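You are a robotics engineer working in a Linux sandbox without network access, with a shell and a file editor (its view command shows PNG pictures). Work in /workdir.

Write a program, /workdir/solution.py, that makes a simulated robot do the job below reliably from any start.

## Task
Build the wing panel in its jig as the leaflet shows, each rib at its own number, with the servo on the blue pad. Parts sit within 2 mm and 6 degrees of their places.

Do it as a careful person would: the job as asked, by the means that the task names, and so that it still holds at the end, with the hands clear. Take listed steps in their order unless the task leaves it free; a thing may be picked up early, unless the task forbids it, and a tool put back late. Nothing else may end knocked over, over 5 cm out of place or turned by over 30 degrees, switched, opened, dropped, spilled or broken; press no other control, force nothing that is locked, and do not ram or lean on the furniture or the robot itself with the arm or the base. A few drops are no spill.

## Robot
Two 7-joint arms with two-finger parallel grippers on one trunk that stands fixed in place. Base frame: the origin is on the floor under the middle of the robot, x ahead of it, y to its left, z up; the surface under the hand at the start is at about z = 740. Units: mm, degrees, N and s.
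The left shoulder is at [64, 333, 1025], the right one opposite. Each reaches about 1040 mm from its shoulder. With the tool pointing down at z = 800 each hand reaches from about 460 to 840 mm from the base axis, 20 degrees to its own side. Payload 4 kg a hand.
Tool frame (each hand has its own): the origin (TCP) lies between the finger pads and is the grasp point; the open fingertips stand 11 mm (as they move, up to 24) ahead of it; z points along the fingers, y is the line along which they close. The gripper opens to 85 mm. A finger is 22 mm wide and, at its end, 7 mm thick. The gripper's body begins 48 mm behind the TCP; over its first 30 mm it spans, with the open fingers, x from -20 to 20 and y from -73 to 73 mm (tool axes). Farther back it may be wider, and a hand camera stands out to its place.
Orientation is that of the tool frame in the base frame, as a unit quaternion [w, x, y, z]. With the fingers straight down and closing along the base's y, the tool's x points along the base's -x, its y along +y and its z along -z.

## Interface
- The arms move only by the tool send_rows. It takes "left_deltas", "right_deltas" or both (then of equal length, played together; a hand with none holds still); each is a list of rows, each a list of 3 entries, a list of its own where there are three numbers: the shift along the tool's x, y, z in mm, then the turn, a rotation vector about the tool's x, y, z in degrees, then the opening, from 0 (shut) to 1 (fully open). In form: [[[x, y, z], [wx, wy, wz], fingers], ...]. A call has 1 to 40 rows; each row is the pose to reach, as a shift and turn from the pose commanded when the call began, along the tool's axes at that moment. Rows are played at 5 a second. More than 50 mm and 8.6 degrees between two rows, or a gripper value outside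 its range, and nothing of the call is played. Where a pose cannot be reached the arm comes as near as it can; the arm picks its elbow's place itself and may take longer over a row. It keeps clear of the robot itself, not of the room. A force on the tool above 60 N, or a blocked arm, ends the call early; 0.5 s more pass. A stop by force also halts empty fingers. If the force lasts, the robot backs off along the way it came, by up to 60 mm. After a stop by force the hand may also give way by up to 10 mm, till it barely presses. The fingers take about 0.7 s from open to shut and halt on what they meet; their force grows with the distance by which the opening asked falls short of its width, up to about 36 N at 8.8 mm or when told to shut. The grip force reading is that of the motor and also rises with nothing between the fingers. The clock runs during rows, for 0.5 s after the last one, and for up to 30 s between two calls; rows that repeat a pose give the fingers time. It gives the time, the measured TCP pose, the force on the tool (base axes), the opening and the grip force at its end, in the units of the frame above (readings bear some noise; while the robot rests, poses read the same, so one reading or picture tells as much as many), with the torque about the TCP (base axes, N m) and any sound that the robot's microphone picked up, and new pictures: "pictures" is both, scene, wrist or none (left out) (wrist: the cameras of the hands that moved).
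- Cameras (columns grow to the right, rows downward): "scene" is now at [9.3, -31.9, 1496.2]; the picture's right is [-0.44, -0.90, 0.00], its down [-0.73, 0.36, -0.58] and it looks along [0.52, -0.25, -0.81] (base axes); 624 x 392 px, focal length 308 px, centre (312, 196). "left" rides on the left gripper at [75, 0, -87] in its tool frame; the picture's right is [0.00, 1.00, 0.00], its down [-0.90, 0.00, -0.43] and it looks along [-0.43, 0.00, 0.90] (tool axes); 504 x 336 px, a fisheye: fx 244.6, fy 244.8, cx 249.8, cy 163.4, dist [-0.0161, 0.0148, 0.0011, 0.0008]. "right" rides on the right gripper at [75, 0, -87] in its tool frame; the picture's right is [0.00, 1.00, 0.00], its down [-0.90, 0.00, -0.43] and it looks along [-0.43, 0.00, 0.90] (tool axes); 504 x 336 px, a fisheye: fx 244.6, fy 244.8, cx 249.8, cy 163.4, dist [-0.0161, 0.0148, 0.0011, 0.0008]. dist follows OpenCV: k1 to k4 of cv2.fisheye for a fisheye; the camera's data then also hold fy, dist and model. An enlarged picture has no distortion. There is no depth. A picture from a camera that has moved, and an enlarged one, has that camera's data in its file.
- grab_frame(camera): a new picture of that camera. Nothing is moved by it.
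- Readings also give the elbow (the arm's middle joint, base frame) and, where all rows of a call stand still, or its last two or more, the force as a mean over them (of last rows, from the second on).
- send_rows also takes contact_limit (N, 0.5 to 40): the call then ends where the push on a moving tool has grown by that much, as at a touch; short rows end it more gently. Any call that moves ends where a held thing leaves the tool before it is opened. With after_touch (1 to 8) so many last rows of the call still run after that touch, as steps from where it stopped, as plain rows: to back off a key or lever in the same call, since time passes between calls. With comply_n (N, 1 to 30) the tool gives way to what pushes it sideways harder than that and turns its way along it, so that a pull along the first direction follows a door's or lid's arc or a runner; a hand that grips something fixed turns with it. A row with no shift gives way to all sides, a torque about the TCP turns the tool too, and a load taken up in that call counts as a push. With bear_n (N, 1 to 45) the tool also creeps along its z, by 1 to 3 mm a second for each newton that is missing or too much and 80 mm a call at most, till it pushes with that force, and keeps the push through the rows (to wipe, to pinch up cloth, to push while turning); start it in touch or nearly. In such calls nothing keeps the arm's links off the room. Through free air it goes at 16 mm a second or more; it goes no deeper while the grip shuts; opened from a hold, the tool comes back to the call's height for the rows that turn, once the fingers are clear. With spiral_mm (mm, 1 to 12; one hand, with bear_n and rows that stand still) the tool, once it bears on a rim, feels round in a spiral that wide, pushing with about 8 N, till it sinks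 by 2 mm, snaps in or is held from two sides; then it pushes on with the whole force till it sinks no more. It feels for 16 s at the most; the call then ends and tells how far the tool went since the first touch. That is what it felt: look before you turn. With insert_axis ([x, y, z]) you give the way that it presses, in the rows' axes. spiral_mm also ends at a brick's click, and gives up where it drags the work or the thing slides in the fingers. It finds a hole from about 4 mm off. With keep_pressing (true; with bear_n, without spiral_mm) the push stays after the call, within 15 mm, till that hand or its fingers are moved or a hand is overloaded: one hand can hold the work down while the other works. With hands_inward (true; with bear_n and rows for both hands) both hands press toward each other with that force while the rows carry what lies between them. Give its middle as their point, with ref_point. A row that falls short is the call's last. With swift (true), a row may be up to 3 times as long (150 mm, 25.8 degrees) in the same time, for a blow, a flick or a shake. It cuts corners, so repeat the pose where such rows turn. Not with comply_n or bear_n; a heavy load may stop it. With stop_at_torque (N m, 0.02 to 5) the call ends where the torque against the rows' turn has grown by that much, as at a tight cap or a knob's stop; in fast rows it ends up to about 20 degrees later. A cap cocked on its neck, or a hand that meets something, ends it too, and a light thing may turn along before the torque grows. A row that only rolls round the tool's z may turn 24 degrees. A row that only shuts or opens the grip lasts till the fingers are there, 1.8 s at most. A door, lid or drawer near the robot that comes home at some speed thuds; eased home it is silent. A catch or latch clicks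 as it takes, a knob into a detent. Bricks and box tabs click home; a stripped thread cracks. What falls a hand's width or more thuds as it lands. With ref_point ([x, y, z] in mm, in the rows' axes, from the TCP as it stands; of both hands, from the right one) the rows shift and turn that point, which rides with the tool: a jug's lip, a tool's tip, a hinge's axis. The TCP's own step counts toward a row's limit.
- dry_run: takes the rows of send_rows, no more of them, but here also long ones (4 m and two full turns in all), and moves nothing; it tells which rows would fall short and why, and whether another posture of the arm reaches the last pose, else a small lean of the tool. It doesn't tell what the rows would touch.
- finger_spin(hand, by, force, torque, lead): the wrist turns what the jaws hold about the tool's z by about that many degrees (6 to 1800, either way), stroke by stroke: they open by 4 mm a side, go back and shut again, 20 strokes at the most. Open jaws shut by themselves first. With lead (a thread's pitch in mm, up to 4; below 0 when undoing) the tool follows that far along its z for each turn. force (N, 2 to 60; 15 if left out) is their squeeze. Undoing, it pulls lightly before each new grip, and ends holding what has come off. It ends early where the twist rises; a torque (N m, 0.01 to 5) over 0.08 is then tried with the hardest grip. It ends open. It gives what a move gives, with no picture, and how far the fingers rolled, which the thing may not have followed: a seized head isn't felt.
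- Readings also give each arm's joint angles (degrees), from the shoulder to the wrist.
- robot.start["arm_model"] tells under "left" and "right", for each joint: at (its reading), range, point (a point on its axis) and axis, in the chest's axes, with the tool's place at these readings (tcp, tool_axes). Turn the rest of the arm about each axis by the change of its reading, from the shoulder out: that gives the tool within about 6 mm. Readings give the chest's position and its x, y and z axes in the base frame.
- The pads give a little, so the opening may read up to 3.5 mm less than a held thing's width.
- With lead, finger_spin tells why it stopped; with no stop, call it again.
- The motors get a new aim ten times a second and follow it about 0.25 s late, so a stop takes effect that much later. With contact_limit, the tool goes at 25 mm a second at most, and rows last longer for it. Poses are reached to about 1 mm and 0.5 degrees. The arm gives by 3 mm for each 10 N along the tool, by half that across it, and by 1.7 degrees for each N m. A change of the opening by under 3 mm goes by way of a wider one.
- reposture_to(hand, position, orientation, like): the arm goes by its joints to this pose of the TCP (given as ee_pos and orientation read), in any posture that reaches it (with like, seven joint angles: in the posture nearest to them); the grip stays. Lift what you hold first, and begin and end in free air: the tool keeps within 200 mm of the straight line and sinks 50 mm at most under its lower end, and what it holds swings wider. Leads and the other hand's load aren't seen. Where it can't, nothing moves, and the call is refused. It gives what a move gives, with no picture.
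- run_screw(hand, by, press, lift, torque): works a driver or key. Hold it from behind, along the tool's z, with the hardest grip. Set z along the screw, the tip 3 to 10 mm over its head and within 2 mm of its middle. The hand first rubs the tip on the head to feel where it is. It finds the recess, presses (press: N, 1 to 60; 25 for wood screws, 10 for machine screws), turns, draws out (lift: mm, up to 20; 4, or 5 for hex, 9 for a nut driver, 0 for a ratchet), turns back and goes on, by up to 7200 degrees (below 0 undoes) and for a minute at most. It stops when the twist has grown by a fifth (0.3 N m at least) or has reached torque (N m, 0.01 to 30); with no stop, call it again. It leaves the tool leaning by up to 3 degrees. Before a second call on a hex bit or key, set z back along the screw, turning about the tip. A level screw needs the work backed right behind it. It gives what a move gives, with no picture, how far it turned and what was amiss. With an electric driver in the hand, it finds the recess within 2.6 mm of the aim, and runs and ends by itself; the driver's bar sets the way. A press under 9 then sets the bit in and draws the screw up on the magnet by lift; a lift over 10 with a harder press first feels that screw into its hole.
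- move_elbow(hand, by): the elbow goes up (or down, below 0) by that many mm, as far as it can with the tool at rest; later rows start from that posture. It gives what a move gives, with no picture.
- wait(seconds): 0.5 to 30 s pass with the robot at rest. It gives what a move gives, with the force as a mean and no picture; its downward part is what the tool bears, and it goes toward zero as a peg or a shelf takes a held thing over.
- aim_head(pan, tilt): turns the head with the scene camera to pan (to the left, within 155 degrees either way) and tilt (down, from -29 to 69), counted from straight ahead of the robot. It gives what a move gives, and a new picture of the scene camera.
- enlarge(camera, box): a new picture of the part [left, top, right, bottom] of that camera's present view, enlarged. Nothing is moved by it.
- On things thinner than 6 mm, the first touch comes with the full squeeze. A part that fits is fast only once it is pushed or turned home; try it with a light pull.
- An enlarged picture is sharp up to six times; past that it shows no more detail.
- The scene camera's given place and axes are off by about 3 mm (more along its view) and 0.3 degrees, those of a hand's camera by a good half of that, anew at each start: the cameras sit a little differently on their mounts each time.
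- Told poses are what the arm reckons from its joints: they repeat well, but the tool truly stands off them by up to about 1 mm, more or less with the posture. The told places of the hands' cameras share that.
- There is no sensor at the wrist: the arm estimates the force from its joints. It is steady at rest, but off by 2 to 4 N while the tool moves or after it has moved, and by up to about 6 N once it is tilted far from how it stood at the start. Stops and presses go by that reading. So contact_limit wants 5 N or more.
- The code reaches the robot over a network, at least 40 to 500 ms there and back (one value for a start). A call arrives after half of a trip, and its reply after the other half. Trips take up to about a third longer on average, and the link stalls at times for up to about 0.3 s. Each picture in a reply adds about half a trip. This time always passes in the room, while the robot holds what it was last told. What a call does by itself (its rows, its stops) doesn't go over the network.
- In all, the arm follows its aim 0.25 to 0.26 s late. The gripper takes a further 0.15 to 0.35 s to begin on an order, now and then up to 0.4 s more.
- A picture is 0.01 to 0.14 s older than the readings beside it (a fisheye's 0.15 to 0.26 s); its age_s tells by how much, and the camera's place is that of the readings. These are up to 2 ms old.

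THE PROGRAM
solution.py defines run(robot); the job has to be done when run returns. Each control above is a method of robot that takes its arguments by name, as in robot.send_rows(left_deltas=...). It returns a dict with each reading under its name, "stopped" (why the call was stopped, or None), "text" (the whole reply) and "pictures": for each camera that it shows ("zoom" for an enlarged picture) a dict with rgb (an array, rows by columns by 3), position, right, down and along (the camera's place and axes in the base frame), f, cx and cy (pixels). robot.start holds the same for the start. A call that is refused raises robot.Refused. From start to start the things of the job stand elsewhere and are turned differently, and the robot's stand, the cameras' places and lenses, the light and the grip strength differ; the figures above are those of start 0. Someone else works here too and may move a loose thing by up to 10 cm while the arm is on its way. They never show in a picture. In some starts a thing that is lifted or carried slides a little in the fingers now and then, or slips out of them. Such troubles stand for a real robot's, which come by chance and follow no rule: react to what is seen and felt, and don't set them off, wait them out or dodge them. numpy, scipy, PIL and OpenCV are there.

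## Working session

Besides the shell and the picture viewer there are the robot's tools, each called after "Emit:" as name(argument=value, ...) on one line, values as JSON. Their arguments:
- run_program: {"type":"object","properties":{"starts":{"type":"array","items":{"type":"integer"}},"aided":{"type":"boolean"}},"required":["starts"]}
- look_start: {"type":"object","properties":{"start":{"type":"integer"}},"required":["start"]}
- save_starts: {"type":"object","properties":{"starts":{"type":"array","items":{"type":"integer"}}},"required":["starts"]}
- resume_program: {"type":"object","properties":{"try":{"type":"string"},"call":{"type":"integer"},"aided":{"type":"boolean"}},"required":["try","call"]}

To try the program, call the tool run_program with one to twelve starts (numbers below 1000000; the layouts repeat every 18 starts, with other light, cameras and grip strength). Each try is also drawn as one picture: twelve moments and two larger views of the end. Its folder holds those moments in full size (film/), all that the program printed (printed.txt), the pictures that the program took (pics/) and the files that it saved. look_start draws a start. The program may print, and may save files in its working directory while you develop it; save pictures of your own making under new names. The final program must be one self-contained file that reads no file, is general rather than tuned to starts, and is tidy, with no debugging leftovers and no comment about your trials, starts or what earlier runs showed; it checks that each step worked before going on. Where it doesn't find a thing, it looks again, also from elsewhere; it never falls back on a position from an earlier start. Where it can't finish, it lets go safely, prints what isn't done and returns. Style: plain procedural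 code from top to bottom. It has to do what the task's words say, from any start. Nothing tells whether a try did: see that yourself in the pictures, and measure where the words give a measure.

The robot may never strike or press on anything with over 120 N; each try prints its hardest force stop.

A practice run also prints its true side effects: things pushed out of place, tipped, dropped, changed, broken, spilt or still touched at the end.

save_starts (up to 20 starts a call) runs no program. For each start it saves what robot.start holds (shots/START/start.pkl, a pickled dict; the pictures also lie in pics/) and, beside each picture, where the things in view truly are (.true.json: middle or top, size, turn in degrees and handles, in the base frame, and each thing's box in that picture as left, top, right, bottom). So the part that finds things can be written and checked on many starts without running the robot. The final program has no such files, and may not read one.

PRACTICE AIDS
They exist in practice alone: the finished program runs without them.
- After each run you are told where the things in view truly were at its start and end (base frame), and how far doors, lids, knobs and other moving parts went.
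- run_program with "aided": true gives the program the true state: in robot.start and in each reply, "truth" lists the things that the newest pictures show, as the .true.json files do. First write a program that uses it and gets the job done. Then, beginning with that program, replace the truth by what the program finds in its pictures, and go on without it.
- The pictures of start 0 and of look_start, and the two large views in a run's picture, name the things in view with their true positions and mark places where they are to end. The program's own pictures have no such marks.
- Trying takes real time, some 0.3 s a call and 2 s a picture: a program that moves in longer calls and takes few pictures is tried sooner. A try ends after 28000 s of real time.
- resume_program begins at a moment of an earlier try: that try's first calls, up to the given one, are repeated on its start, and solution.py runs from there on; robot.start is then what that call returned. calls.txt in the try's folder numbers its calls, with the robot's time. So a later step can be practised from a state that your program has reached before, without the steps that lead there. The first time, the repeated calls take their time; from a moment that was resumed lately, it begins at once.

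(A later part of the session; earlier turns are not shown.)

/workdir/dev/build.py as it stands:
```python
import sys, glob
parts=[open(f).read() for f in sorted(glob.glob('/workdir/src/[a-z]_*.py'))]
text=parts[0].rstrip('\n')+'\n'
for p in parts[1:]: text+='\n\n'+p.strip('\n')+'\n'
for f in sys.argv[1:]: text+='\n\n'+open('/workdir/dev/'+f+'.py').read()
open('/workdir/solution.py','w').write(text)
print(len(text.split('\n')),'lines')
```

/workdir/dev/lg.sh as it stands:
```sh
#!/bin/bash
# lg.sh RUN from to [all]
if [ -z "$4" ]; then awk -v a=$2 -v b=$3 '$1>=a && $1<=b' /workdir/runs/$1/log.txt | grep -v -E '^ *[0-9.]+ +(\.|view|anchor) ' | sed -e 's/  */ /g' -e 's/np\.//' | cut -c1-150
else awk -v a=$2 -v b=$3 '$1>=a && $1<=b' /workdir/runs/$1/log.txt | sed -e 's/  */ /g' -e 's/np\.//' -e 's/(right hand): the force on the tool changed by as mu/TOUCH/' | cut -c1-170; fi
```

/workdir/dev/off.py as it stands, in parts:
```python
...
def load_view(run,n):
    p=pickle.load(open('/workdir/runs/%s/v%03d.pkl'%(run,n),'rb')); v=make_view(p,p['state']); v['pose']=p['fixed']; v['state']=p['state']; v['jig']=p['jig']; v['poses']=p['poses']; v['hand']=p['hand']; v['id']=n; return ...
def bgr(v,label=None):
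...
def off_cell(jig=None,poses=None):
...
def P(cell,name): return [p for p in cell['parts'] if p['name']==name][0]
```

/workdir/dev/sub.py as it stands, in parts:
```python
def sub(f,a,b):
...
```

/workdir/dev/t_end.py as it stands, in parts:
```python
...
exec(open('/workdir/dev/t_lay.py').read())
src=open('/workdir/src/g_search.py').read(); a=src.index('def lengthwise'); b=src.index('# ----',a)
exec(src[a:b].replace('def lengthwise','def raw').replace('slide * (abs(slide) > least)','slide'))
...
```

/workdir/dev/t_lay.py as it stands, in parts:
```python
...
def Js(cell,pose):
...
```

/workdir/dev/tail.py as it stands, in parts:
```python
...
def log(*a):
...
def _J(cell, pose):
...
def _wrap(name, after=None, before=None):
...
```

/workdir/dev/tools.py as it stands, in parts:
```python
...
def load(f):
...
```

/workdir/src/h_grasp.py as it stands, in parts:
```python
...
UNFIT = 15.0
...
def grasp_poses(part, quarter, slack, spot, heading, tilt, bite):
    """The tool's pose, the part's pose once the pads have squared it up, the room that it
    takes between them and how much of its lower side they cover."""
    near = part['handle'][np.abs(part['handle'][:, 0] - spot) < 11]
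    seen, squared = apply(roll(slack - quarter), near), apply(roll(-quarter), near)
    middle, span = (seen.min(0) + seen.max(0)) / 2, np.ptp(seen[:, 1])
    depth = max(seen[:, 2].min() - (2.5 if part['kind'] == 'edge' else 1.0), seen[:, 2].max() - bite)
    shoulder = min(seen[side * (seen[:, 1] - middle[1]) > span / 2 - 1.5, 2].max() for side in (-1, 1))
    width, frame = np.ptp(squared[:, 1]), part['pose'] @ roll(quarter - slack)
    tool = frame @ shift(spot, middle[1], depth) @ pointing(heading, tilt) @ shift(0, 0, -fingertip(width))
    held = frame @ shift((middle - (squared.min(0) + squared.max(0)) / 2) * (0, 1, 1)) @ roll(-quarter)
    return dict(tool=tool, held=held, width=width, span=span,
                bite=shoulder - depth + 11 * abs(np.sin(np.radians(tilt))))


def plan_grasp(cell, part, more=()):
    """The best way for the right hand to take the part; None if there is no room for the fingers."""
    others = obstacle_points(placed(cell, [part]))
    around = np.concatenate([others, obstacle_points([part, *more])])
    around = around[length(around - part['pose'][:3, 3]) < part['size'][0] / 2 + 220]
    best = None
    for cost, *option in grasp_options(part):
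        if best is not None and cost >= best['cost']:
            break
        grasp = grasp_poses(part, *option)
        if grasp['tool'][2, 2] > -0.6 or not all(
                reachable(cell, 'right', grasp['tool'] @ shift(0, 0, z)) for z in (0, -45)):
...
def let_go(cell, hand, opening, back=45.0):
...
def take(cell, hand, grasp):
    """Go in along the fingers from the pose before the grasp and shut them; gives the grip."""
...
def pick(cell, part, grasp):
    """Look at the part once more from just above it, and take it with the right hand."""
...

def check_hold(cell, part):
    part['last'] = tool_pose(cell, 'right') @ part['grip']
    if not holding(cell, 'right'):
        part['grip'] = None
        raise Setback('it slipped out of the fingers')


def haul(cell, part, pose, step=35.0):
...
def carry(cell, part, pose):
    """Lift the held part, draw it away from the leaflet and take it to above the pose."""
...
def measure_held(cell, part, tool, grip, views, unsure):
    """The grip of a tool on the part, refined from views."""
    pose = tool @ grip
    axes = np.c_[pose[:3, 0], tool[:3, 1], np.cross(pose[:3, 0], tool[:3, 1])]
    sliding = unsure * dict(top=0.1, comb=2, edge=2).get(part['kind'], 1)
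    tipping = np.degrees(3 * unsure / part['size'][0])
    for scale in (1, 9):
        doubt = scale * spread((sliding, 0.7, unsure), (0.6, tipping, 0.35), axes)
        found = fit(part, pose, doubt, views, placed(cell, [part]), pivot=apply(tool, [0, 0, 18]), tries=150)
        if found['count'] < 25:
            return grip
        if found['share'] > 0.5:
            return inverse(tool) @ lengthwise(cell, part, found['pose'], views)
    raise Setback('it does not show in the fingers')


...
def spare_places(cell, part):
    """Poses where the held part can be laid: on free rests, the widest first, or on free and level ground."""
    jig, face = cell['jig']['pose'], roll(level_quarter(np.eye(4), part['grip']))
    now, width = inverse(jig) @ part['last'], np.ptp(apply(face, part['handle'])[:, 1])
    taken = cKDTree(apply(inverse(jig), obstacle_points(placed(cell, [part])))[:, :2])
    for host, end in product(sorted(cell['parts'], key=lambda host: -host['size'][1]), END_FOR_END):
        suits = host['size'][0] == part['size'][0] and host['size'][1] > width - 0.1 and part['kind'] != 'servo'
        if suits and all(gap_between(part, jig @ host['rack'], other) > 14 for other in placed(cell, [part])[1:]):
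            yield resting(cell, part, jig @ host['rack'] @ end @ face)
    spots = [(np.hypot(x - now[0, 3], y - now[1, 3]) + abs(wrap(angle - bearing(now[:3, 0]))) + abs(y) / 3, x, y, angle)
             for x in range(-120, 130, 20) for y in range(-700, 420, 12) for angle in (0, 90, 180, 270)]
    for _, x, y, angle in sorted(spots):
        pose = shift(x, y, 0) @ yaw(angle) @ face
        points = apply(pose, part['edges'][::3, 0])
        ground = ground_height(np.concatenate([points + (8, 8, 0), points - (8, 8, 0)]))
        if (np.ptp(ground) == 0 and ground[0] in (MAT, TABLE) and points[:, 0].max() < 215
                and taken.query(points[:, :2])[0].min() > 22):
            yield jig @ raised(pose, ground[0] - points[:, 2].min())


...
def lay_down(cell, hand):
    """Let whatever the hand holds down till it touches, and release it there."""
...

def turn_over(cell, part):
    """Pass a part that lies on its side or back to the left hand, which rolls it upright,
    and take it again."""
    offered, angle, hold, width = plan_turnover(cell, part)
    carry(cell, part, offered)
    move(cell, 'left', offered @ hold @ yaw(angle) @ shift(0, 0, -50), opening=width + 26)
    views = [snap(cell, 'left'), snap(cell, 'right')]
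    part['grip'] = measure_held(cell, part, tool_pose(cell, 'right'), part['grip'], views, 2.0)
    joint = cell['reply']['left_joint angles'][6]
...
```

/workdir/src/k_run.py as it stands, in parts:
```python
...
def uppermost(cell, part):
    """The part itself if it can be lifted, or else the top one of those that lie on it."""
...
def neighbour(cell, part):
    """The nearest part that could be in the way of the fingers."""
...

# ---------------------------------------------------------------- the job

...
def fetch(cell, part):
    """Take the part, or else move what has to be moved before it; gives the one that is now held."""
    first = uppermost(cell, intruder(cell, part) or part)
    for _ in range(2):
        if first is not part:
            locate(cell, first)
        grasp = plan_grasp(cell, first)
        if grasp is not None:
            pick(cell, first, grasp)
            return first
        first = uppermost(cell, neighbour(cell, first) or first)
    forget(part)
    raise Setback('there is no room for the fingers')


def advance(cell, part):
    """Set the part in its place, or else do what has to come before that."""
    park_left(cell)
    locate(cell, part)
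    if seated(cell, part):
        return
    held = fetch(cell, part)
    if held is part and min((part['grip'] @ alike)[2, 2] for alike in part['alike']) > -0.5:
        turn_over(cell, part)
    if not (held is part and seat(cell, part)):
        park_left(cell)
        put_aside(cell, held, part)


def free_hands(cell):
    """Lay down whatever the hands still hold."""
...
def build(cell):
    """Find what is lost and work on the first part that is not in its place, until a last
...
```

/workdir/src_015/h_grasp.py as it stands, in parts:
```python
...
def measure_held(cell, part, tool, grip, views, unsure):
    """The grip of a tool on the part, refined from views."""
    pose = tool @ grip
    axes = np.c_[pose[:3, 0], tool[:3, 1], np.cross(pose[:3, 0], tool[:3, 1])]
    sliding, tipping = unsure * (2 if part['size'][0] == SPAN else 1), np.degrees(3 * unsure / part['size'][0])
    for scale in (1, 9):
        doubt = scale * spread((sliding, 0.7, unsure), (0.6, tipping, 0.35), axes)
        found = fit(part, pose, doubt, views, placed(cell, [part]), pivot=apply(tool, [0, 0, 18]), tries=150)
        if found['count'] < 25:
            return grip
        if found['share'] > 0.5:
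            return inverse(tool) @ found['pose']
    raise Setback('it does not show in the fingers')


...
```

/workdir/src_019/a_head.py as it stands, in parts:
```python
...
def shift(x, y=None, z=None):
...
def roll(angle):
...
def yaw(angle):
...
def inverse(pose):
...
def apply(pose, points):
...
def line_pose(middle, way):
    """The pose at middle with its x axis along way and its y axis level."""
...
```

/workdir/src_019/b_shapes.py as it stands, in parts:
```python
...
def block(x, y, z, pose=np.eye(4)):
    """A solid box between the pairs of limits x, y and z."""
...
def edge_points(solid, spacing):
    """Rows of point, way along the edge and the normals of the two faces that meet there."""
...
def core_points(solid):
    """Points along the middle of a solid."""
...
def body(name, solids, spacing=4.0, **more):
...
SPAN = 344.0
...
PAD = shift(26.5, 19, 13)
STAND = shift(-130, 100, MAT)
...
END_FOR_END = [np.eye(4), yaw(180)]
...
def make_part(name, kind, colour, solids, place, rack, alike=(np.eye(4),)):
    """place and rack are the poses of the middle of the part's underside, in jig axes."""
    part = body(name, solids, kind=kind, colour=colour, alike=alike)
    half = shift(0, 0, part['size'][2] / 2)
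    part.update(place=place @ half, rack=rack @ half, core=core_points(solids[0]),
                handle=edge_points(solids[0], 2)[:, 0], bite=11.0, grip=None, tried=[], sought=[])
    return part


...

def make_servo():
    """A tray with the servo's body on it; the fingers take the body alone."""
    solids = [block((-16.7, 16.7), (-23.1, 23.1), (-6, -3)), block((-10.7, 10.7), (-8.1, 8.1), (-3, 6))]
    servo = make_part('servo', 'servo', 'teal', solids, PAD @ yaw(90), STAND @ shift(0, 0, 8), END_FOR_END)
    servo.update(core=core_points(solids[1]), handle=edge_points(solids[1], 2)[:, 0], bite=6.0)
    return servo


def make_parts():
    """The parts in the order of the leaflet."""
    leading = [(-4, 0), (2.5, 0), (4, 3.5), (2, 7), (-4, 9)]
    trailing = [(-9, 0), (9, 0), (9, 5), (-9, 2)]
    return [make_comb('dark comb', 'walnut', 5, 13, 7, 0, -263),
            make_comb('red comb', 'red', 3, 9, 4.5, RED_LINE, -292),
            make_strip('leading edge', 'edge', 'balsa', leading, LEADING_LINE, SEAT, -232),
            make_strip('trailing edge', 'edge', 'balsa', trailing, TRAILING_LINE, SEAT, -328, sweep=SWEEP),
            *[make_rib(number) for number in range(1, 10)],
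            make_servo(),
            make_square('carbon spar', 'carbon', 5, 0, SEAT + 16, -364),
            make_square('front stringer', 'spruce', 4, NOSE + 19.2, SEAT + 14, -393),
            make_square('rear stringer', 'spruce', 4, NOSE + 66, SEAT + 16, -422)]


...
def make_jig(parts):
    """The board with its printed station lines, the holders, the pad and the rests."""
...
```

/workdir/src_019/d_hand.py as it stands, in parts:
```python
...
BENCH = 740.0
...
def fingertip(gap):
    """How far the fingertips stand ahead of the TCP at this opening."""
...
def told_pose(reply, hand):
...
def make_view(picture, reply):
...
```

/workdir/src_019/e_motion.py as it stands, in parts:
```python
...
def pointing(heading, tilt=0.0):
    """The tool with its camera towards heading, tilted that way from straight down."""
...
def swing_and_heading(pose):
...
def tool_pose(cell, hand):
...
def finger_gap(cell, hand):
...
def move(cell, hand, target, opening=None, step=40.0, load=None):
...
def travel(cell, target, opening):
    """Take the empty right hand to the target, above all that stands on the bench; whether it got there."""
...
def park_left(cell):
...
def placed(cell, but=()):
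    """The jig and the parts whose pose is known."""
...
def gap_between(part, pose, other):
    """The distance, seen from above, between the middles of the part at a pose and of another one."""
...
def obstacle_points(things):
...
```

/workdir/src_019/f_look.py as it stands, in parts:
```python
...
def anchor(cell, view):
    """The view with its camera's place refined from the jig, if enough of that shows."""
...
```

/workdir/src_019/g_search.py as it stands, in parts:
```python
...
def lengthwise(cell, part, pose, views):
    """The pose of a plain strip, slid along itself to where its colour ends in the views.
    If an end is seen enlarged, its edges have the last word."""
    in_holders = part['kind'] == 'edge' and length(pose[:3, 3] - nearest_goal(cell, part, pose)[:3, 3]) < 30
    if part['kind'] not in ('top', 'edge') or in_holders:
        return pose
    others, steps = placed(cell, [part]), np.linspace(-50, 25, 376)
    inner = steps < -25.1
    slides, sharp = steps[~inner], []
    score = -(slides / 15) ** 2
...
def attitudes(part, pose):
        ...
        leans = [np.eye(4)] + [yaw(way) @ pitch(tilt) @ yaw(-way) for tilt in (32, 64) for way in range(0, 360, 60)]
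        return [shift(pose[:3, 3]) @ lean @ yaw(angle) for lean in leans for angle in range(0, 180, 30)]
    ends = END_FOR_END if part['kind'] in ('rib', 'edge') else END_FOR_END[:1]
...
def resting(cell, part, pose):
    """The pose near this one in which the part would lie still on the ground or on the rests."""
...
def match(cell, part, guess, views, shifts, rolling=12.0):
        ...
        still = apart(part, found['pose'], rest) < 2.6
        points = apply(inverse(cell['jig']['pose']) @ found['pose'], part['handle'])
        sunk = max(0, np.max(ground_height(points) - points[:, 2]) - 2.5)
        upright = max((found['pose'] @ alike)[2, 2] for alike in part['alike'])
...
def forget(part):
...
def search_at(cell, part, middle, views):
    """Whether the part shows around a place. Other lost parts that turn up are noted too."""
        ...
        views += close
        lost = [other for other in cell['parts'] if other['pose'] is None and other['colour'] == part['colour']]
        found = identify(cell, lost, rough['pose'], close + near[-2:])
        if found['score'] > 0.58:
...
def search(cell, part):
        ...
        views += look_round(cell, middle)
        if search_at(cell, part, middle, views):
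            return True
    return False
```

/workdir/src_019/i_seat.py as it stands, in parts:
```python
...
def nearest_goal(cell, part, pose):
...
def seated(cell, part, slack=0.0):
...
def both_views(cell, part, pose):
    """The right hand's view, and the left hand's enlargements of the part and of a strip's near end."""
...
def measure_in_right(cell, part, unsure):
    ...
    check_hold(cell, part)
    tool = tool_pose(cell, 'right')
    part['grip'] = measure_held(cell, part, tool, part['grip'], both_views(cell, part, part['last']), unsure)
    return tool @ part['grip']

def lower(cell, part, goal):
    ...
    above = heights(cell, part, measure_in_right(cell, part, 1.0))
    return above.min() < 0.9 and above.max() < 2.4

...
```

```bash
cd /workdir && cat dev/t_end2.py; cat dev/tip.py; grep -n "" runs/020_start80/calls.txt | awk '{print}' | sed -n '1,5p'; grep -E " 153[0-9]\.| 154[0-9]\." runs/020_start80/calls.txt | head
```

```text
import sys; args=sys.argv[1:]; __name__='x'
exec(open('/workdir/dev/t_endv.py').read())
TR={44:(1,2,1),46:(1,1,2),48:(2,2,1),50:(1,0,0),53:(2,2,1),43:(1,2,2),40:(2,1,2),37:(1,2,1)}
E=[]
for st,tr in TR.items():
    run='016_start%d'%st; out=[]
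    for (name,ns),t in zip(sorted(seat_views(run).items()),tr):
        v=[load_view(run,n) for n in ns]; cell=off_cell(v[0]['jig'],v[0]['poses']); p=P(cell,name); v=[anchor(cell,x) for x in v]
        pose=match(cell,p,p['pose'],v,(1,1,1),3.0)['pose']
        r=[apply(inverse(cell['jig']['pose']),lengthwise(cell,p,pose@shift(d,0,0),v)[:3,3])[1] for d in (0,-2,2,-5,5,-12,12)]
        E.append(r[0]-t); out.append('%s %d: '%(name[:2],t)+' '.join('%.1f'%x for x in r))
    print(st,' | '.join(out))
print(np.mean(E),np.std(E))
# ---- development: tip parts over on purpose
import os
_PLAN = {'14': {'rib 1': (0, 220, 28, 0, -40), 'stop': 'rib 2'}}
_advance0 = advance
def advance(cell, part):
    key = os.getcwd().split('start')[-1]
    plan = _PLAN.get(key)
    if plan is None: return _advance0(cell, part)
    if part['name'] == plan['stop']: raise KeyboardInterrupt
    how = plan.pop(part['name'], None)
    if how is None: return _advance0(cell, part)
    log('INJECT', part['name'], how)
    park_left(cell); locate(cell, part); fetch(cell, part)
    if how == 'flip':
        part['grip'] = part['grip'] @ roll(180) @ yaw(180)
        turn_over(cell, part); put_aside(cell, part); forget(part); return
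    x, y, z, hd, angle = how
    pose = cell['jig']['pose'] @ shift(x, y, z) @ yaw(hd) @ roll(angle)
    carry(cell, part, pose); haul(cell, part, pose, step=10)
    part['grip'] = None
    let_go(cell, 'right', finger_gap(cell, 'right') + 14)
_run0 = run
def run(robot):
    print(os.getcwd())
    try: _run0(robot)
    except KeyboardInterrupt: print('test over')
1:1 4.3 s send_rows
2:2 9.1 s send_rows
3:3 14.2 s send_rows
4:4 16.4 s send_rows
5:5 16.6 s grab_frame
759 1530.7 s send_rows
760 1530.9 s grab_frame
761 1531.3 s enlarge
762 1531.7 s enlarge
763 1533.6 s send_rows
764 1535.5 s send_rows
765 1535.7 s grab_frame
766 1536.1 s enlarge
767 1536.4 s enlarge
768 1541.2 s send_rows
```

```bash
cd /workdir && python3 - <<'E'
exec(open('/workdir/dev/sub.py').read())
# --- servo sides
sub('b_shapes.py','''def make_servo():
    """A tray with the servo's body on it; the fingers take the body alone."""
''','''def face_up(servo, upright):
    """What shows of the servo, and what the fingers take, is its body, or its tray if it lies on its back."""
    solid = servo['solids'][upright]
    servo.update(upright=upright, colour='teal' if upright else 'balsa',
                 core=core_points(solid), handle=edge_points(solid, 2)[:, 0])


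def make_servo():
    """A tray with the servo's body on it."""
''')
sub('b_shapes.py','''    servo.update(core=core_points(solids[1]), handle=edge_points(solids[1], 2)[:, 0], bite=6.0)
    return servo''','''    face_up(servo, True)
    return dict(servo, bite=6.0)''')
sub('g_search.py','''        return [shift(pose[:3, 3]) @ lean @ yaw(angle) for lean in leans for angle in range(0, 180, 30)]''',
'''        side = roll(0 if part['upright'] else 180)
        return [shift(pose[:3, 3]) @ lean @ yaw(angle) @ side for lean in leans for angle in range(0, 180, 30)]''')
sub('g_search.py','''        if search_at(cell, part, middle, views):
            return True
    return False''','''        for upright in (True, False) if part['kind'] == 'servo' else [None]:
            if upright is not None:
                face_up(part, upright)
            if search_at(cell, part, middle, views):
                return True
    return False''')
sub('g_search.py',"lost = [other for other in cell['parts'] if other['pose'] is None and other['colour'] == part['colour']]",
"lost = [other for other in cell['parts'] if other['pose'] is None\n                and (other['kind'], other['colour']) == (part['kind'], part['colour'])]")
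# --- hand-over
sub('h_grasp.py','''def turn_over(cell, part):''','''def pass_to_left(cell, part, hold, width):
    """The left hand, from just before its hold on the part, takes it from the right; gives the new grip."""
    check_hold(cell, part)
    grip = take(cell, 'left', dict(tool=part['last'] @ hold, grip=inverse(hold), width=width,
                                   bite=0, opening=width + 26, grounded=False))
    part['grip'] = None
    let_go(cell, 'right', finger_gap(cell, 'right') + 14, back=60)
    return grip


def stand_up(cell, servo):
    """Pass the servo, which was taken on its back, to the left hand, which stands it on the mat."""
    jig, width = cell['jig']['pose'], 16.2
    hold = pointing(0) @ shift(0, 0, 1 - fingertip(width))
    offered = shift(480, jig[1, 3] + 280, BENCH + 230) @ pointing(-90, 90) @ inverse(hold)
    if (offered @ inverse(servo['grip']))[2, 0] < 0:
        offered, hold = offered @ yaw(180), yaw(180) @ hold
    carry(cell, servo, offered)
    move(cell, 'left', offered @ hold @ shift(0, 0, -50), opening=width + 26)
    grip = pass_to_left(cell, servo, hold, width)
    face_up(servo, True)
    travel(cell, jig @ shift(0, -150, 220) @ pointing(0), 85)
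    move(cell, 'left', jig @ shift(5, 300, 50) @ pointing(-90))
    lay_down(cell, 'left')
    servo['pose'] = resting(cell, servo, tool_pose(cell, 'left') @ grip)


def turn_over(cell, part):''')
sub('h_grasp.py','''    check_hold(cell, part)
    hold = hold @ yaw(last)
    grip = take(cell, 'left', dict(tool=part['last'] @ hold, grip=inverse(hold), width=width,
                                   bite=0, opening=width + 26, grounded=False))
    part['grip'] = None
    let_go(cell, 'right', finger_gap(cell, 'right') + 14, back=60)
    roll_hand''','''    grip = pass_to_left(cell, part, hold @ yaw(last), width)
    roll_hand''')
# --- lengthwise only for the right hand's strips
sub('h_grasp.py',"return inverse(tool) @ lengthwise(cell, part, found['pose'], views)","return inverse(tool) @ found['pose']")
sub('i_seat.py','''    tool = tool_pose(cell, 'right')
    part['grip'] = measure_held(cell, part, tool, part['grip'], both_views(cell, part, part['last']), unsure)
    return tool @ part['grip']''','''    tool, views = tool_pose(cell, 'right'), both_views(cell, part, part['last'])
    pose = lengthwise(cell, part, tool @ measure_held(cell, part, tool, part['grip'], views, unsure), views)
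    part['grip'] = inverse(tool) @ pose
    return pose''')
sub('g_search.py',"nearest_goal(cell, part, pose)[:3, 3]) < 30","nearest_goal(cell, part, pose)[:3, 3]) < 20")
sub('i_seat.py',"return above.min() < 0.9 and above.max() < 2.4","return -3 < above.min() < 0.9 and above.max() < 2.4")
# --- pairs
sub('h_grasp.py',"width, frame = np.ptp(squared[:, 1]), part","width, frame = part.get('width', np.ptp(squared[:, 1])), part")
sub('h_grasp.py',"""    others = obstacle_points(placed(cell, [part]))
    around = np""","""    others = obstacle_points(placed(cell, part.get('strips', [part])))
    around = np""")
sub('h_grasp.py','''    """Poses where the held part can be laid: on free rests, the widest first, or on free and level ground."""''',
'''    """Poses where the held part can be laid: on free rests, the widest first, or on free and level ground.
    A pair of strips goes along the rests' outer edge, so that one stays there and the other slips down beside them."""''')
sub('h_grasp.py','''        suits = host['size'][0] == part['size'][0] and host['size'][1] > width - 0.1 and part['kind'] != 'servo'
        if suits and all(gap_between(part, jig @ host['rack'], other) > 14 for other in placed(cell, [part])[1:]):
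            yield resting(cell, part, jig @ host['rack'] @ end @ face)
''','''        pose = jig @ host['rack'] @ shift(0, (host['size'][1] / 2 + 4.7) * paired, 0) @ end @ face
        suits = host['size'][0] == part['size'][0] and (paired or host['size'][1] > width - 0.1) and part['kind'] != 'servo'
        if suits and all(gap_between(part, pose, other) > 14 for other in placed(cell, [part])[1:]):
            yield resting(cell, part, pose)
''')
sub('h_grasp.py',"""    now, width = inverse(jig) @ part['last'], np.ptp(apply(face, part['handle'])[:, 1])
""","""    now, width, paired = inverse(jig) @ part['last'], np.ptp(apply(face, part['handle'])[:, 1]), part['kind'] == 'pair'
""")
sub('k_run.py','''# ---------------------------------------------------------------- the job''','''def pair_of(cell, part, other):
    """Two loose strips as one thing, if they lie so close along each other that no finger goes between them."""
    if other is None or seated(cell, other) or min(part['size'][0], other['size'][0]) < SPAN:
        return None
    pose = line_pose((part['pose'][:3, 3] + other['pose'][:3, 3]) / 2, part['pose'][:3, 0])
    solids = [dict(strip['solids'][0], pose=inverse(pose) @ strip['pose']) for strip in (part, other)]
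    pair, handles = body('pair', solids), [edge_points(solid, 2)[:, 0] for solid in solids]
    sizes = np.array([np.ptp(handle[np.abs(handle[:, 0]) < 11], axis=0) for handle in handles])
    if np.any(pair['size'] > (SPAN + 60, sizes[:, 1].sum() + 16, sizes[:, 2].max() + 4)):
        return None
    return dict(part, kind='pair', strips=[part, other], pose=pose, solids=solids, edges=pair['edges'],
                handle=np.concatenate(handles), width=sizes[:, 1].sum())


# ---------------------------------------------------------------- the job''')
sub('k_run.py','''        grasp = plan_grasp(cell, first)
        if grasp is not None:
            pick(cell, first, grasp)
            return first
        first = uppermost(cell, neighbour(cell, first) or first)
''','''        grasp, other = plan_grasp(cell, first), neighbour(cell, first)
        pair = pair_of(cell, first, other) if grasp is None or grasp['cost'] > UNFIT else None
        both = None if pair is None else plan_grasp(cell, pair)
        if both is not None:
            forget(first)
            forget(other)
            first, grasp = pair, both
        if grasp is not None:
            pick(cell, first, grasp)
            return first
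        first = uppermost(cell, other or first)
''')
sub('k_run.py','''    if held is part and min((part['grip'] @ alike)[2, 2] for alike in part['alike']) > -0.5:
        turn_over(cell, part)
''','''    if held is part and min((part['grip'] @ alike)[2, 2] for alike in part['alike']) > -0.5:
        if part['kind'] == 'servo':
            return stand_up(cell, part)
        turn_over(cell, part)
''')
E
cat > dev/t_l8b.py <<'E'
exec(open('/workdir/dev/off.py').read())
v=load_view('020_start80',311); cell=off_cell(v['jig'],v['poses'])
a,b=P(cell,'front stringer'),P(cell,'rear stringer')
p=pair_of(cell,a,neighbour(cell,a)); g=plan_grasp(cell,p)
print(p['width'], g and (g['cost'],g['opening'],apply(inverse(g['grip']),[0,0,24]),swing_and_heading(g['tool']),g['bite'],g['grounded']))
forget(a);forget(b);forget(p);p['grip']=g['grip']
for i,q in zip(range(4),spare_places(cell,p)): print(inverse(v['jig'])@q)
E
python3 dev/t_l8b.py; cat dev/t_servo.py | head -40
```

```text
8.19132256990179 (np.float64(2.6336356748467016), np.float64(22.571715286259696), array([-19.12,   0.  ,  -0.69]), (array([-1.18, -5.28,  0.  ]), np.float64(-12.601353404315901)), np.float64(3.4730173489855893), np.True_)
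[[   1.      0.      0.     20.  ]
 [  -0.      1.     -0.   -314.3 ]
 [  -0.     -0.      1.     -3.44]
 [   0.      0.      0.      1.  ]]
[[  -1.     -0.      0.     20.  ]
 [   0.     -1.     -0.   -314.3 ]
 [   0.      0.      1.     -4.58]
 [   0.      0.      0.      1.  ]]
[[   1.      0.      0.     20.  ]
 [  -0.      1.     -0.   -223.3 ]
 [  -0.     -0.      1.     -3.44]
 [   0.      0.      0.      1.  ]]
[[  -1.     -0.      0.     20.  ]
 [   0.     -1.     -0.   -223.3 ]
 [   0.      0.      1.     -4.58]
 [   0.      0.      0.      1.  ]]
import sys; args=sys.argv[1:]; __name__='x'
exec(open('/workdir/dev/t_lay.py').read())
for run in args:
    L=[l.split() for l in open('/workdir/runs/%s/log.txt'%run)]
    segs=[];cur=None
    for w in L:
        if w[1]=='SEARCH': 
            cur=[] if w[2]=='servo' else None
            if cur is not None: segs.append(cur)
        if w[1]=='SEARCHED' and cur is not None: cur.append(' '.join(w[3:])); cur=None
        if w[1]=='view' and cur is not None: cur.append(int(w[2]))
    for seg in segs[:3]:
        vs=[load_view(run,n) for n in seg[:-1][:8]]; cell=off_cell(vs[0]['jig'],vs[0]['poses']); vs=[anchor(cell,v) for v in vs]; p=P(cell,'servo'); t0=time.time()
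        calls=[]
        def close_views(c,part,pose):
            if calls: raise StopIteration
            calls.append(pose); return vs[4:]
        _id=identify; R=[]
        def identify(*a):
            R.append(_id(*a)); return R[-1]
        try: search_at(cell,p,(-60,60),vs[:4])
        except StopIteration: pass
        identify=_id
        print(run,seg[-1],'|',*(['rough',Js(cell,calls[0]),'->',Js(cell,R[0]['pose']),'%.2f %.2f/%.2f'%(R[0]['score'],R[0]['share'],R[0]['colour'])] if R else ['none']),'%.0fs'%(time.time()-t0))
```

```bash
cd /workdir && python3 - <<'E'
exec(open('/workdir/dev/sub.py').read())
s=open('src/b_shapes.py').read()
a=s.index('def face_up'); b=s.index('def make_parts')
s=s[:a]+'''def make_servo():
    """A tray with the servo's body on it. What shows, and what the fingers take, is the body,
    or else the tray if the servo lies on its back."""
    tray, case = block((-16.7, 16.7), (-23.1, 23.1), (-6, -3)), block((-10.7, 10.7), (-8.1, 8.1), (-3, 6))
    servo = make_part('servo', 'servo', 'teal', [tray, case], PAD @ yaw(90), STAND @ shift(0, 0, 8), END_FOR_END)
    faces = [dict(colour=colour, side=roll(angle), core=core_points(solid), handle=edge_points(solid, 2)[:, 0])
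             for solid, colour, angle in ((case, 'teal', 0), (tray, 'balsa', 180))]
    return dict(servo, faces=faces, bite=6.0, **faces[0])


'''+s[b:]
open('src/b_shapes.py','w').write(s)
sub('b_shapes.py',"bite=11.0, grip=None, tried=[], sought=[])","faces=[{}], bite=11.0, grip=None, tried=[], sought=[])")
sub('g_search.py','''        side = roll(0 if part['upright'] else 180)
        return [shift(pose[:3, 3]) @ lean @ yaw(angle) @ side for''','''        return [shift(pose[:3, 3]) @ lean @ yaw(angle) @ part['side'] for''')
sub('g_search.py','''        for upright in (True, False) if part['kind'] == 'servo' else [None]:
            if upright is not None:
                face_up(part, upright)
''','''        for face in part['faces']:
            part.update(face)
''')
sub('h_grasp.py',"    face_up(servo, True)\n","    servo.update(servo['faces'][0])\n")
E
cat > dev/t_inv.py <<'E'
import sys; args=sys.argv[1:]; __name__='x'
exec(open('/workdir/dev/t_lay.py').read())
for run,ns in (('020_start82',range(252,260)),('020_start83',range(250,258)),('020_start84',None),('020_start85',None),('020_start76',None),('020_start81',None)):
    if ns is None:
        L=[l.split() for l in open('/workdir/runs/%s/log.txt'%run)]
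        i=[k for k,w in enumerate(L) if w[1:3]==['INJECT','servo']][0]
        ns=[int(w[2]) for w in L[i:] if w[1]=='view'][1:9]
    vs=[load_view(run,n) for n in ns]; cell=off_cell(vs[-1]['jig'],vs[-1]['poses']); vs=[anchor(cell,v) for v in vs]; p=P(cell,'servo'); t0=time.time()
    p['last']=cell['jig']['pose']@shift(-80,19,49); p['pose']=None
    p.update(p['faces'][1])
    def close_views(c,part,pose):
        print('  rough',Js(cell,pose)); return vs[4:]
    _id=identify
    def identify(*a):
        r=_id(*a); print('  id',Js(cell,r['pose']),'%.2f %.2f/%.2f'%(r['score'],r['share'],r['colour'])); return r
    print(run,search_at(cell,p,(-80,19),vs[4:]),'%.0fs'%(time.time()-t0))
    identify=_id
    if p['pose'] is not None:
        g=plan_grasp(cell,p); print(g and (g['cost'],g['opening'],apply(inverse(g['grip']),[0,0,24]),swing_and_heading(g['tool']),g['bite'],g['grounded']))
E
python3 dev/t_inv.py
```

```text
  rough [-105.8   25.9  -12. ] y2.5 p-0.0 r-180
  id [-105.5   19.1  -12. ] y2.6 p-0.0 r180 0.86 0.91/0.59
020_start82 True 41s
(np.float64(15.073029209497601), np.float64(58.20216566076531), array([-0.  ,  0.  ,  1.39]), (array([ 0.  , -0.09,  0.  ]), np.float64(2.6531328321569907)), np.float64(3.9999992095061385), np.False_)
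  rough [-118.8   19.4  -12. ] y-0.3 p-0.0 r180
  id [-119.1   19.4  -12. ] y-0.4 p0.0 r180 0.83 0.87/0.99
020_start83 True 36s
(np.float64(15.123134996426382), np.float64(58.201167916926494), array([0.  , 0.  , 1.39]), (array([ 0.  ,  0.04, -0.  ]), np.float64(-0.41778476468705267)), np.float64(3.999999771288403), np.False_)
  rough [-120.    75.1  -16.6] y13.3 p-8.9 r173
  id [-115.4   62.1  -19.3] y15.5 p3.0 r-179 0.79 0.88/0.62
020_start84 True 32s
None
  rough [-166.8  135.2  -19.7] y57.7 p1.6 r166
  id [-156.7  127.7  -19.9] y54.4 p0.1 r179 0.58 0.77/0.38
020_start85 True 32s
None
  rough [-113.5   56.5  -17.1] y-1.1 p2.8 r-166
  id [-113.1   71.3  -15.6] y-2.9 p4.8 r-169 0.75 0.86/0.57
020_start76 True 34s
(np.float64(17.473209813989165), np.float64(58.20464738011077), array([-0.37, -0.49, -1.14]), (array([11.1 ,  4.76, -0.  ]), np.float64(-1.4536971249690342)), np.float64(3.348260782624763), np.True_)
020_start81 False 6s
```

```bash
cd /workdir && python3 - <<'E'
exec(open('/workdir/dev/sub.py').read())
sub('g_search.py',"@ found['pose'], part['handle'])\n        sunk","@ found['pose'], part['edges'][:, 0])\n        sunk")
E
cat > dev/mkres.py <<'E'
# mkres.py RUN VIEW [lost parts...] -> dev/res.py with the cell's state at that (right hand) view
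exec(open('/workdir/dev/off.py').read())
run,n=sys.argv[1],int(sys.argv[2]); lost=sys.argv[3:]
p=pickle.load(open('/workdir/runs/%s/v%03d.pkl'%(run,n),'rb')); v=make_view(p,p['state']); tool=told_pose(p['state'],'right')
assert p['hand']=='right'
mount=inverse(tool)@p['fixed']@inverse(v['pose'])@tool
st=dict(jig=p['jig'].tolist(),mount=mount.tolist(),poses={k:None if x is None else x.tolist() for k,x in p['poses'].items()},lost=lost)
open('/workdir/dev/res.py','w').write('_ST = '+repr(st)+'''
def run(robot):
    parts = make_parts()
    cell = dict(robot=robot, reply=robot.start, jig=make_jig(parts), parts=parts)
    for hand, sg in (('left', 1), ('right', -1)):
        gap = robot.start[hand + '_finger_gap']
        cell[hand] = dict(aim=told_pose(robot.start, hand), opening=min(85.0, gap) + 0.1, shoulder=np.array([62, 334 * sg, 1025.]), mount=np.eye(4))
    cell['jig']['pose'] = np.array(_ST['jig']); cell['right']['mount'] = np.array(_ST['mount'])
    for p in parts:
        x = _ST['poses'][p['name']]; p['pose'] = None if x is None else np.array(x)
        p['last'] = cell['jig']['pose'] @ shift(-80, 19, 30)
        if p['name'] in _ST['lost']: forget(p)
    park_left(cell); build(cell); free_hands(cell)
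    travel(cell, cell['jig']['pose'] @ shift(0, -150, 220) @ pointing(0), 85)
    print('missing', [part['name'] for part in cell['parts'] if not seated(cell, part)])
''')
E
cat >> dev/tail.py <<'E'
_wrap('stand_up', lambda r, cell, part: log('STOOD', _J(cell, part['pose'])), lambda cell, part: log('STANDUP'))
_wrap('pair_of', lambda r, cell, part, other: log('PAIR', part['name'], other and other['name'], r is not None))
E
python3 dev/mkres.py 020_start80 306 && python3 dev/build.py tail res; grep -E " 101[0-9]\." runs/020_start83/calls.txt
```

```text
1899 lines
589 1010.4 s send_rows
590 1010.5 s grab_frame
591 1014.2 s send_rows
592 1014.3 s grab_frame
593 1018.0 s send_rows
594 1018.1 s grab_frame
```

Emit:
resume_program(try="020_start80", call=767)

```text
start 80: the program ran to its end; ended at 1828 s after 154 calls; force stops 0; side effects: none; picture: runs/021_start80/film.png
truly, at the start (base frame, mm): leading edge strip middle [640.0, -562.0, 765.0], turned -180.0 degrees; dark comb spar middle [640.0, -593.0, 767.0], turned 180.0 degrees; red comb spar middle [640.0, -622.0, 765.0], turned 180.0 degrees; trailing edge strip middle [640.0, -658.0, 763.0], turned -180.0 degrees; carbon spar middle [734.0, -755.0, 751.0], turned 159.0 degrees; spruce stringer middle [684.0, -774.0, 750.0], turned 167.0 degrees; spruce stringer middle [663.0, -778.0, 750.0], turned -13.0 degrees; wing rib middle [722.0, -25.0, 767.0], turned -90.0 degrees; wing rib middle [722.0, 55.0, 767.0], turned -90.0 degrees; wing rib middle [722.0, -65.0, 767.0], turned -90.0 degrees; wing rib middle [722.0, 15.0, 767.0], turned -90.0 degrees; wing rib middle [538.0, 35.0, 767.0], turned -90.0 degrees; wing rib middle [538.0, -45.0, 767.0], turned -90.0 degrees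; wing rib middle [538.0, 75.0, 767.0], turned -90.0 degrees; wing rib middle [538.0, -85.0, 767.0], turned -90.0 degrees; wing rib middle [538.0, -5.0, 767.0], turned -90.0 degrees
truly, at the end (base frame, mm): leading edge strip middle [574.0, -330.0, 781.0], turned -90.0 degrees; dark comb spar middle [621.0, -330.0, 783.0], turned -90.0 degrees; red comb spar middle [673.0, -330.0, 781.0], turned 90.0 degrees; trailing edge strip middle [735.0, -330.0, 779.0], turned -99.0 degrees; carbon spar middle [621.0, -329.0, 795.0], turned -90.0 degrees; spruce stringer middle [598.0, -330.0, 793.0], turned -90.0 degrees; spruce stringer middle [645.0, -330.0, 795.0], turned 90.0 degrees; wing rib middle [664.0, -178.0, 787.0], turned -90.0 degrees; wing rib middle [661.0, -216.0, 787.0], turned -90.0 degrees; wing rib middle [658.0, -254.0, 787.0], turned -90.0 degrees; wing rib middle [655.0, -292.0, 787.0], turned -90.0 degrees; wing rib middle [652.0, -330.0, 787.0], turned -90.0 degrees; wing rib middle [649.0, -368.0, 787.0], turned -90.0 degrees; wing rib middle [646.0, -406.0, 787.0], turned -90.0 degrees; wing rib middle [643.0, -444.0, 787.0], turned -90.0 degrees; wing rib middle [640.0, -482.0, 787.0], turned -90.0 degrees
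missing []
```

```bash
cd /workdir && dev/lg.sh 021_start80 0 2000 | grep -v -E "ends|confirm (rib|lead|trail|servo|carbon)" | head -50; dev/lg.sh 021_start80 1550 1625 all | grep -E " \. |view" | tail -32
```

```text
1541.1 ===== front stringer
1555.3 confirm front stringer True 0.82/1.00 360 [ 63. -445.9 -17. ] y-12.6 p-2.6 r0 
1555.3 grasp front stringer ('cost 27.6 open 17.7 w 4.0', True, array([-161.6, -1.9, 2. ]), 'h-12 s45')
1555.3 PAIR front stringer rear stringer True
1555.3 grasp front stringer ('cost 2.0 open 22.6 w 8.2', True, array([-19.1, 0. , -0.7]), 'h-13 s5')
1590.8 PUTASIDE front stringer [ 20. -314.3 -3.4] y-0.0 p-0.2 r0
1590.8 SEARCH front stringer [ 63. -445.9 -17. ] y-12.6 p-2.6 r0
1619.9 identify [ 4.9 -314.2 -8.1] y-179.8 p0.5 r-28 -> rear stringer 0.74 0.80/0.70 [ 7.2 -314.9 1.6] y-179.9 p0.3 r53
1642.2 identify [ 77.3 -311. -12.8] y0.1 p-0.2 r-32 -> front stringer 0.87 0.92/0.96 [ 23.5 -310.7 -11.9] y0.0 p-0.2 r55
1642.2 SEARCHED front stringer True [ 23.5 -310.7 -11.9] y0.0 p-0.2 r55
1642.2 ===== front stringer
1660.6 confirm front stringer True 0.93/0.99 256 [ 23.6 -311.6 -13.5] y0.1 p-0.1 r60 
1669.5 confirm rear stringer True 0.85/1.00 360 [ 7.1 -315.8 1. ] y-179.8 p0.2 r62 
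1669.5 grasp rear stringer ('cost 2.4 open 17.4 w 4.0', False, array([19. , -3.8, 0. ]), 'h0 s0')
1694.4 PUTASIDE rear stringer [ 20. -232. -4.] y180.0 p0.0 r90
1694.4 ===== front stringer
1706.3 confirm front stringer True 0.75/0.98 345 [ 23.6 -311.8 -16. ] y0.1 p-0.0 r90 
1706.3 grasp front stringer ('cost 1.0 open 16.0 w 4.0', True, array([19. , -2.1, 0. ]), 'h0 s0')
1734.5 held 0.69 173 err [-0.53 -0.05 18.65 0.12 -0.32 0.01] tip [19. -2. 0.1] chg 0.5
1737.8 held 0.74 171 err [ 0.29 -0.03 8.77 0.15 -0.46 0.06] tip [15.5 -2.4 0.1] chg 0.5
1741.1 held 0.80 154 err [-0.13 0.19 -0.38 -0.18 -0.04 0.02] tip [15.5 -2.9 0.1] chg 0.9
1741.1 LOWER front stringer True
1746.1 confirm front stringer True 0.78/0.87 308 [-22. 0.1 26.1] y90.1 p-0.1 r87 S
1746.1 SEAT front stringer True [ 0.81 0.13 0.09 -0.1 -2.7 0.06] True
1746.1 ===== rear stringer
1761.4 confirm rear stringer True 0.86/0.88 348 [ 20. -231.2 -4. ] y-179.8 p-0.0 r90 
1761.4 grasp rear stringer ('cost 1.0 open 16.0 w 4.0', False, array([19. , -3.1, -0. ]), 'h0 s0')
1784.5 held 0.72 242 err [-0.03 0.12 17.05 -0.03 -0.58 -0.09] tip [19.2 -2.9 -0.3] chg 0.6
1787.5 held 0.75 236 err [ 0.27 -0.11 9.12 0.15 -0.78 -0.15] tip [19.3 -3.1 -0.3] chg 0.3
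1791.8 held 0.73 205 err [ 0.85 -0.17 0.39 -0.24 -0.76 -0.12] tip [19.3 -3.6 -0.5] chg 0.7
1791.8 LOWER rear stringer True
1796.6 confirm rear stringer True 0.77/0.95 311 [24.9 -0. 28.4] y-90.1 p0.2 r94 S
1796.6 SEAT rear stringer True [ 0.85 -0.04 0.38 -0.17 -4.17 -0.05] True
1802.2 INSPECT
1822.2 confirm front stringer True 0.80/0.41 618 [-22.1 0.2 26.7] y90.0 p-0.0 r89 S
1822.2 confirm rear stringer True 0.78/0.43 631 [25. -0. 28.9] y-90.0 p0.0 r96 S
1822.2 INSPECTED unseated [] lost []
1822.2 jig now [ 620.61 -330.11 767.12] [ 0. -0.05 0.05]
1555.3 view 2 right 
1558.2 . r 4 [ 82.6 -373. 94.9] h-105 s40 res [-0.6 0. 0.1 0.1 0.1 -0.1] F [-2.6, -1.4, -0.9] gap 84.8 
1562.7 . r 19 [ 29.7 -441.9 95. ] h-13 s5 res [ 0.2 0.2 -0.2 -0.1 -0.1 -0.2] F [0.0, -1.3, 0.7] gap 22.4 
1564.3 . r 4 [ 29.7 -441.9 51.7] h-13 s5 res [ 0.1 0.2 -0.2 -0.1 0. -0.2] F [-0.8, -0.8, 1.5] gap 22.4 
1564.3 view 3 right 
1566.2 . r 4 [ 31.3 -443.4 30.8] h-13 s5 res [-0.1 0.7 0.3 -0.1 0. -0.2] F [-1.6, -0.7, 0.9] gap 22.4 
1570.0 . r 15 [ 33.5 -443.9 2.9] h-13 s5 res [-0.2 -0.1 4.2 -0.1 -0.1 -0.2] F [-1.8, -1.5, 4.3] gap 22.9 
1576.3 . r 4 [ 33.3 -444. 7.1] h-13 s5 res [ 1.8 2.4 0.5 0.2 -0.1 0.1] F [-0.5, 1.6, 5.6] gap 7.5 
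1578.7 . r 8 [ 35.2 -441.6 76.3] h-13 s6 res [-1.5 -2.3 -5.5 -0.1 0.1 -0.1] F [0.2, -2.4, 0.8] gap 7.5 
1580.0 . r 3 [ 12. -441.6 76.3] h-13 s6 res [-0.2 -0.1 0.7 0.2 0.2 0.2] F [-0.4, -1.8, 0.7] gap 7.5 
1582.2 . r 7 [ -2.3 -314.3 69.3] h0 s8 res [-0.7 -0.2 0.7 0.1 -0.1 0.1] F [-0.1, -2.4, 2.4] gap 7.5 
1583.9 . r 5 [ -2.4 -314.3 33.7] h0 s8 res [-0.2 -0.3 0.7 0.1 -0.1 -0. ] F [-0.3, -2.9, 2.0] gap 7.5 
1586.9 . r 11 [ -2.4 -314.3 13.7] h0 s8 res [ 0.4 -0.8 7.9 0.1 -0.3 -0. ] F [-0.5, -2.8, 0.8] gap 7.5 row 11 TOUCH
1589.0 . r 4 [ -2. -315.1 21.6] h-0 s8 res [-0.8 0.2 -0.2 0.2 0.5 0. ] F [-0.5, -2.7, -0.4] gap 15.6 
1590.8 . r 5 [ -8.4 -315.2 66.1] h-0 s8 res [-0.5 0.5 -0.6 0.2 0.3 0. ] F [-1.5, -2.4, -0.5] gap 15.6 
1592.2 . r 3 [ -8.5 -315. 95. ] h-0 s8 res [ 0.6 1.2 0.3 -0. 0.2 0. ] F [-2.2, -3.4, -1.1] gap 15.6 
1594.3 . r 7 [ -34. -445.9 106.2] h-0 s40 res [ 0.5 0.1 -0.2 -0.2 0.2 0.2] F [-0.5, -2.1, 0.7] gap 84.8 
1594.3 view 4 right 
1598.5 . r 15 [ 50.1 -423.4 139.2] h-60 s10 res [-0.2 0.1 0. -0.2 0.1 0.3] F [-1.3, 0.9, 1.3] gap 84.8 
1598.5 view 5 right 
1601.4 . r 9 [ 38. -439.2 139.2] h-15 s10 res [ 0.4 0.5 0.4 -0.1 0.2 0.1] F [-0.9, -1.7, -0.3] gap 84.8 
1601.4 view 6 right 
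1605.9 . r 17 [ 63.2 -348.8 106.2] h-90 s40 res [-0.2 0.3 -0.4 -0. 0.1 -0.1] F [-0.4, -1.2, -0.4] gap 84.8 
1605.9 view 7 right 
1612.7 . r 6 [ 84.1 -228. 94.9] h-105 s50 res [-0.4 0.6 -0.6 -0.1 0. 0.4] F [-0.9, -0.2, 0.4] gap 84.8 
1614.2 . r 4 [ 84.1 -228. 46.7] h-105 s50 res [ 0.6 0.3 0.2 -0.1 -0.1 -0.2] F [-1.7, 0.7, -0.9] gap 84.8 
1614.2 view 8 right 
1614.2 view 9 right zoom
1616.5 . r 4 [ 84.3 -228. 94.9] h-105 s50 res [-0.6 0.2 0.1 -0.1 -0.1 -0.1] F [-2.3, -0.7, 0.2] gap 84.8 
1619.9 . r 13 [ -61.8 -333.1 94.9] h-120 s20 res [ 0.2 0.2 0.1 -0.1 0.1 0.1] F [-0.8, -2.5, 1.3] gap 84.8 
1619.9 view 10 right 
1619.9 view 11 right zoom
```

```bash
cd /workdir && python3 dev/mkres.py 020_start83 253 && python3 dev/build.py tail res
```

```text
1899 lines
```

Emit:
resume_program(try="020_start83", call=594)

```text
start 83: the program ran to its end; ended at 1458 s after 240 calls; force stops 0; side effects: none; picture: runs/022_start83/film.png
truly, at the start (base frame, mm): leading edge strip middle [440.0, -512.0, 765.0], turned -180.0 degrees; dark comb spar middle [440.0, -543.0, 767.0], turned 180.0 degrees; red comb spar middle [440.0, -572.0, 765.0], turned 180.0 degrees; trailing edge strip middle [440.0, -608.0, 763.0], turned -180.0 degrees; carbon spar middle [440.0, -644.0, 763.0], turned 180.0 degrees; spruce stringer middle [442.0, -813.0, 742.0], turned 24.0 degrees; spruce stringer middle [482.0, -823.0, 742.0], turned -155.0 degrees; wing rib middle [522.0, 25.0, 767.0], turned -90.0 degrees; wing rib middle [522.0, 105.0, 767.0], turned -90.0 degrees; wing rib middle [522.0, -15.0, 767.0], turned -90.0 degrees; wing rib middle [522.0, 65.0, 767.0], turned -90.0 degrees; wing rib middle [338.0, 85.0, 767.0], turned -90.0 degrees; wing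 rib middle [338.0, 5.0, 767.0], turned -90.0 degrees; wing rib middle [338.0, 125.0, 767.0], turned -90.0 degrees; wing rib middle [338.0, -35.0, 767.0], turned -90.0 degrees; wing rib middle [338.0, 45.0, 767.0], turned -90.0 degrees
truly, at the end (base frame, mm): leading edge strip middle [373.0, -280.0, 781.0], turned -90.0 degrees; dark comb spar middle [420.0, -280.0, 783.0], turned -90.0 degrees; red comb spar middle [472.0, -280.0, 781.0], turned 90.0 degrees; trailing edge strip middle [535.0, -280.0, 779.0], turned -99.0 degrees; carbon spar middle [420.0, -280.0, 795.0], turned -90.0 degrees; spruce stringer middle [444.0, -280.0, 795.0], turned 90.0 degrees; spruce stringer middle [397.0, -280.0, 793.0], turned -90.0 degrees; wing rib middle [464.0, -127.0, 787.0], turned -90.0 degrees; wing rib middle [460.0, -166.0, 787.0], turned -90.0 degrees; wing rib middle [457.0, -204.0, 787.0], turned -90.0 degrees; wing rib middle [454.0, -242.0, 787.0], turned -90.0 degrees; wing rib middle [451.0, -280.0, 787.0], turned -90.0 degrees; wing rib middle [448.0, -318.0, 787.0], turned -90.0 degrees; wing rib middle [445.0, -356.0, 787.0], turned -90.0 degrees; wing rib middle [442.0, -394.0, 787.0], turned -90.0 degrees; wing rib middle [439.0, -432.0, 787.0], turned -90.0 degrees
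servo: it did not get through
missing []
```

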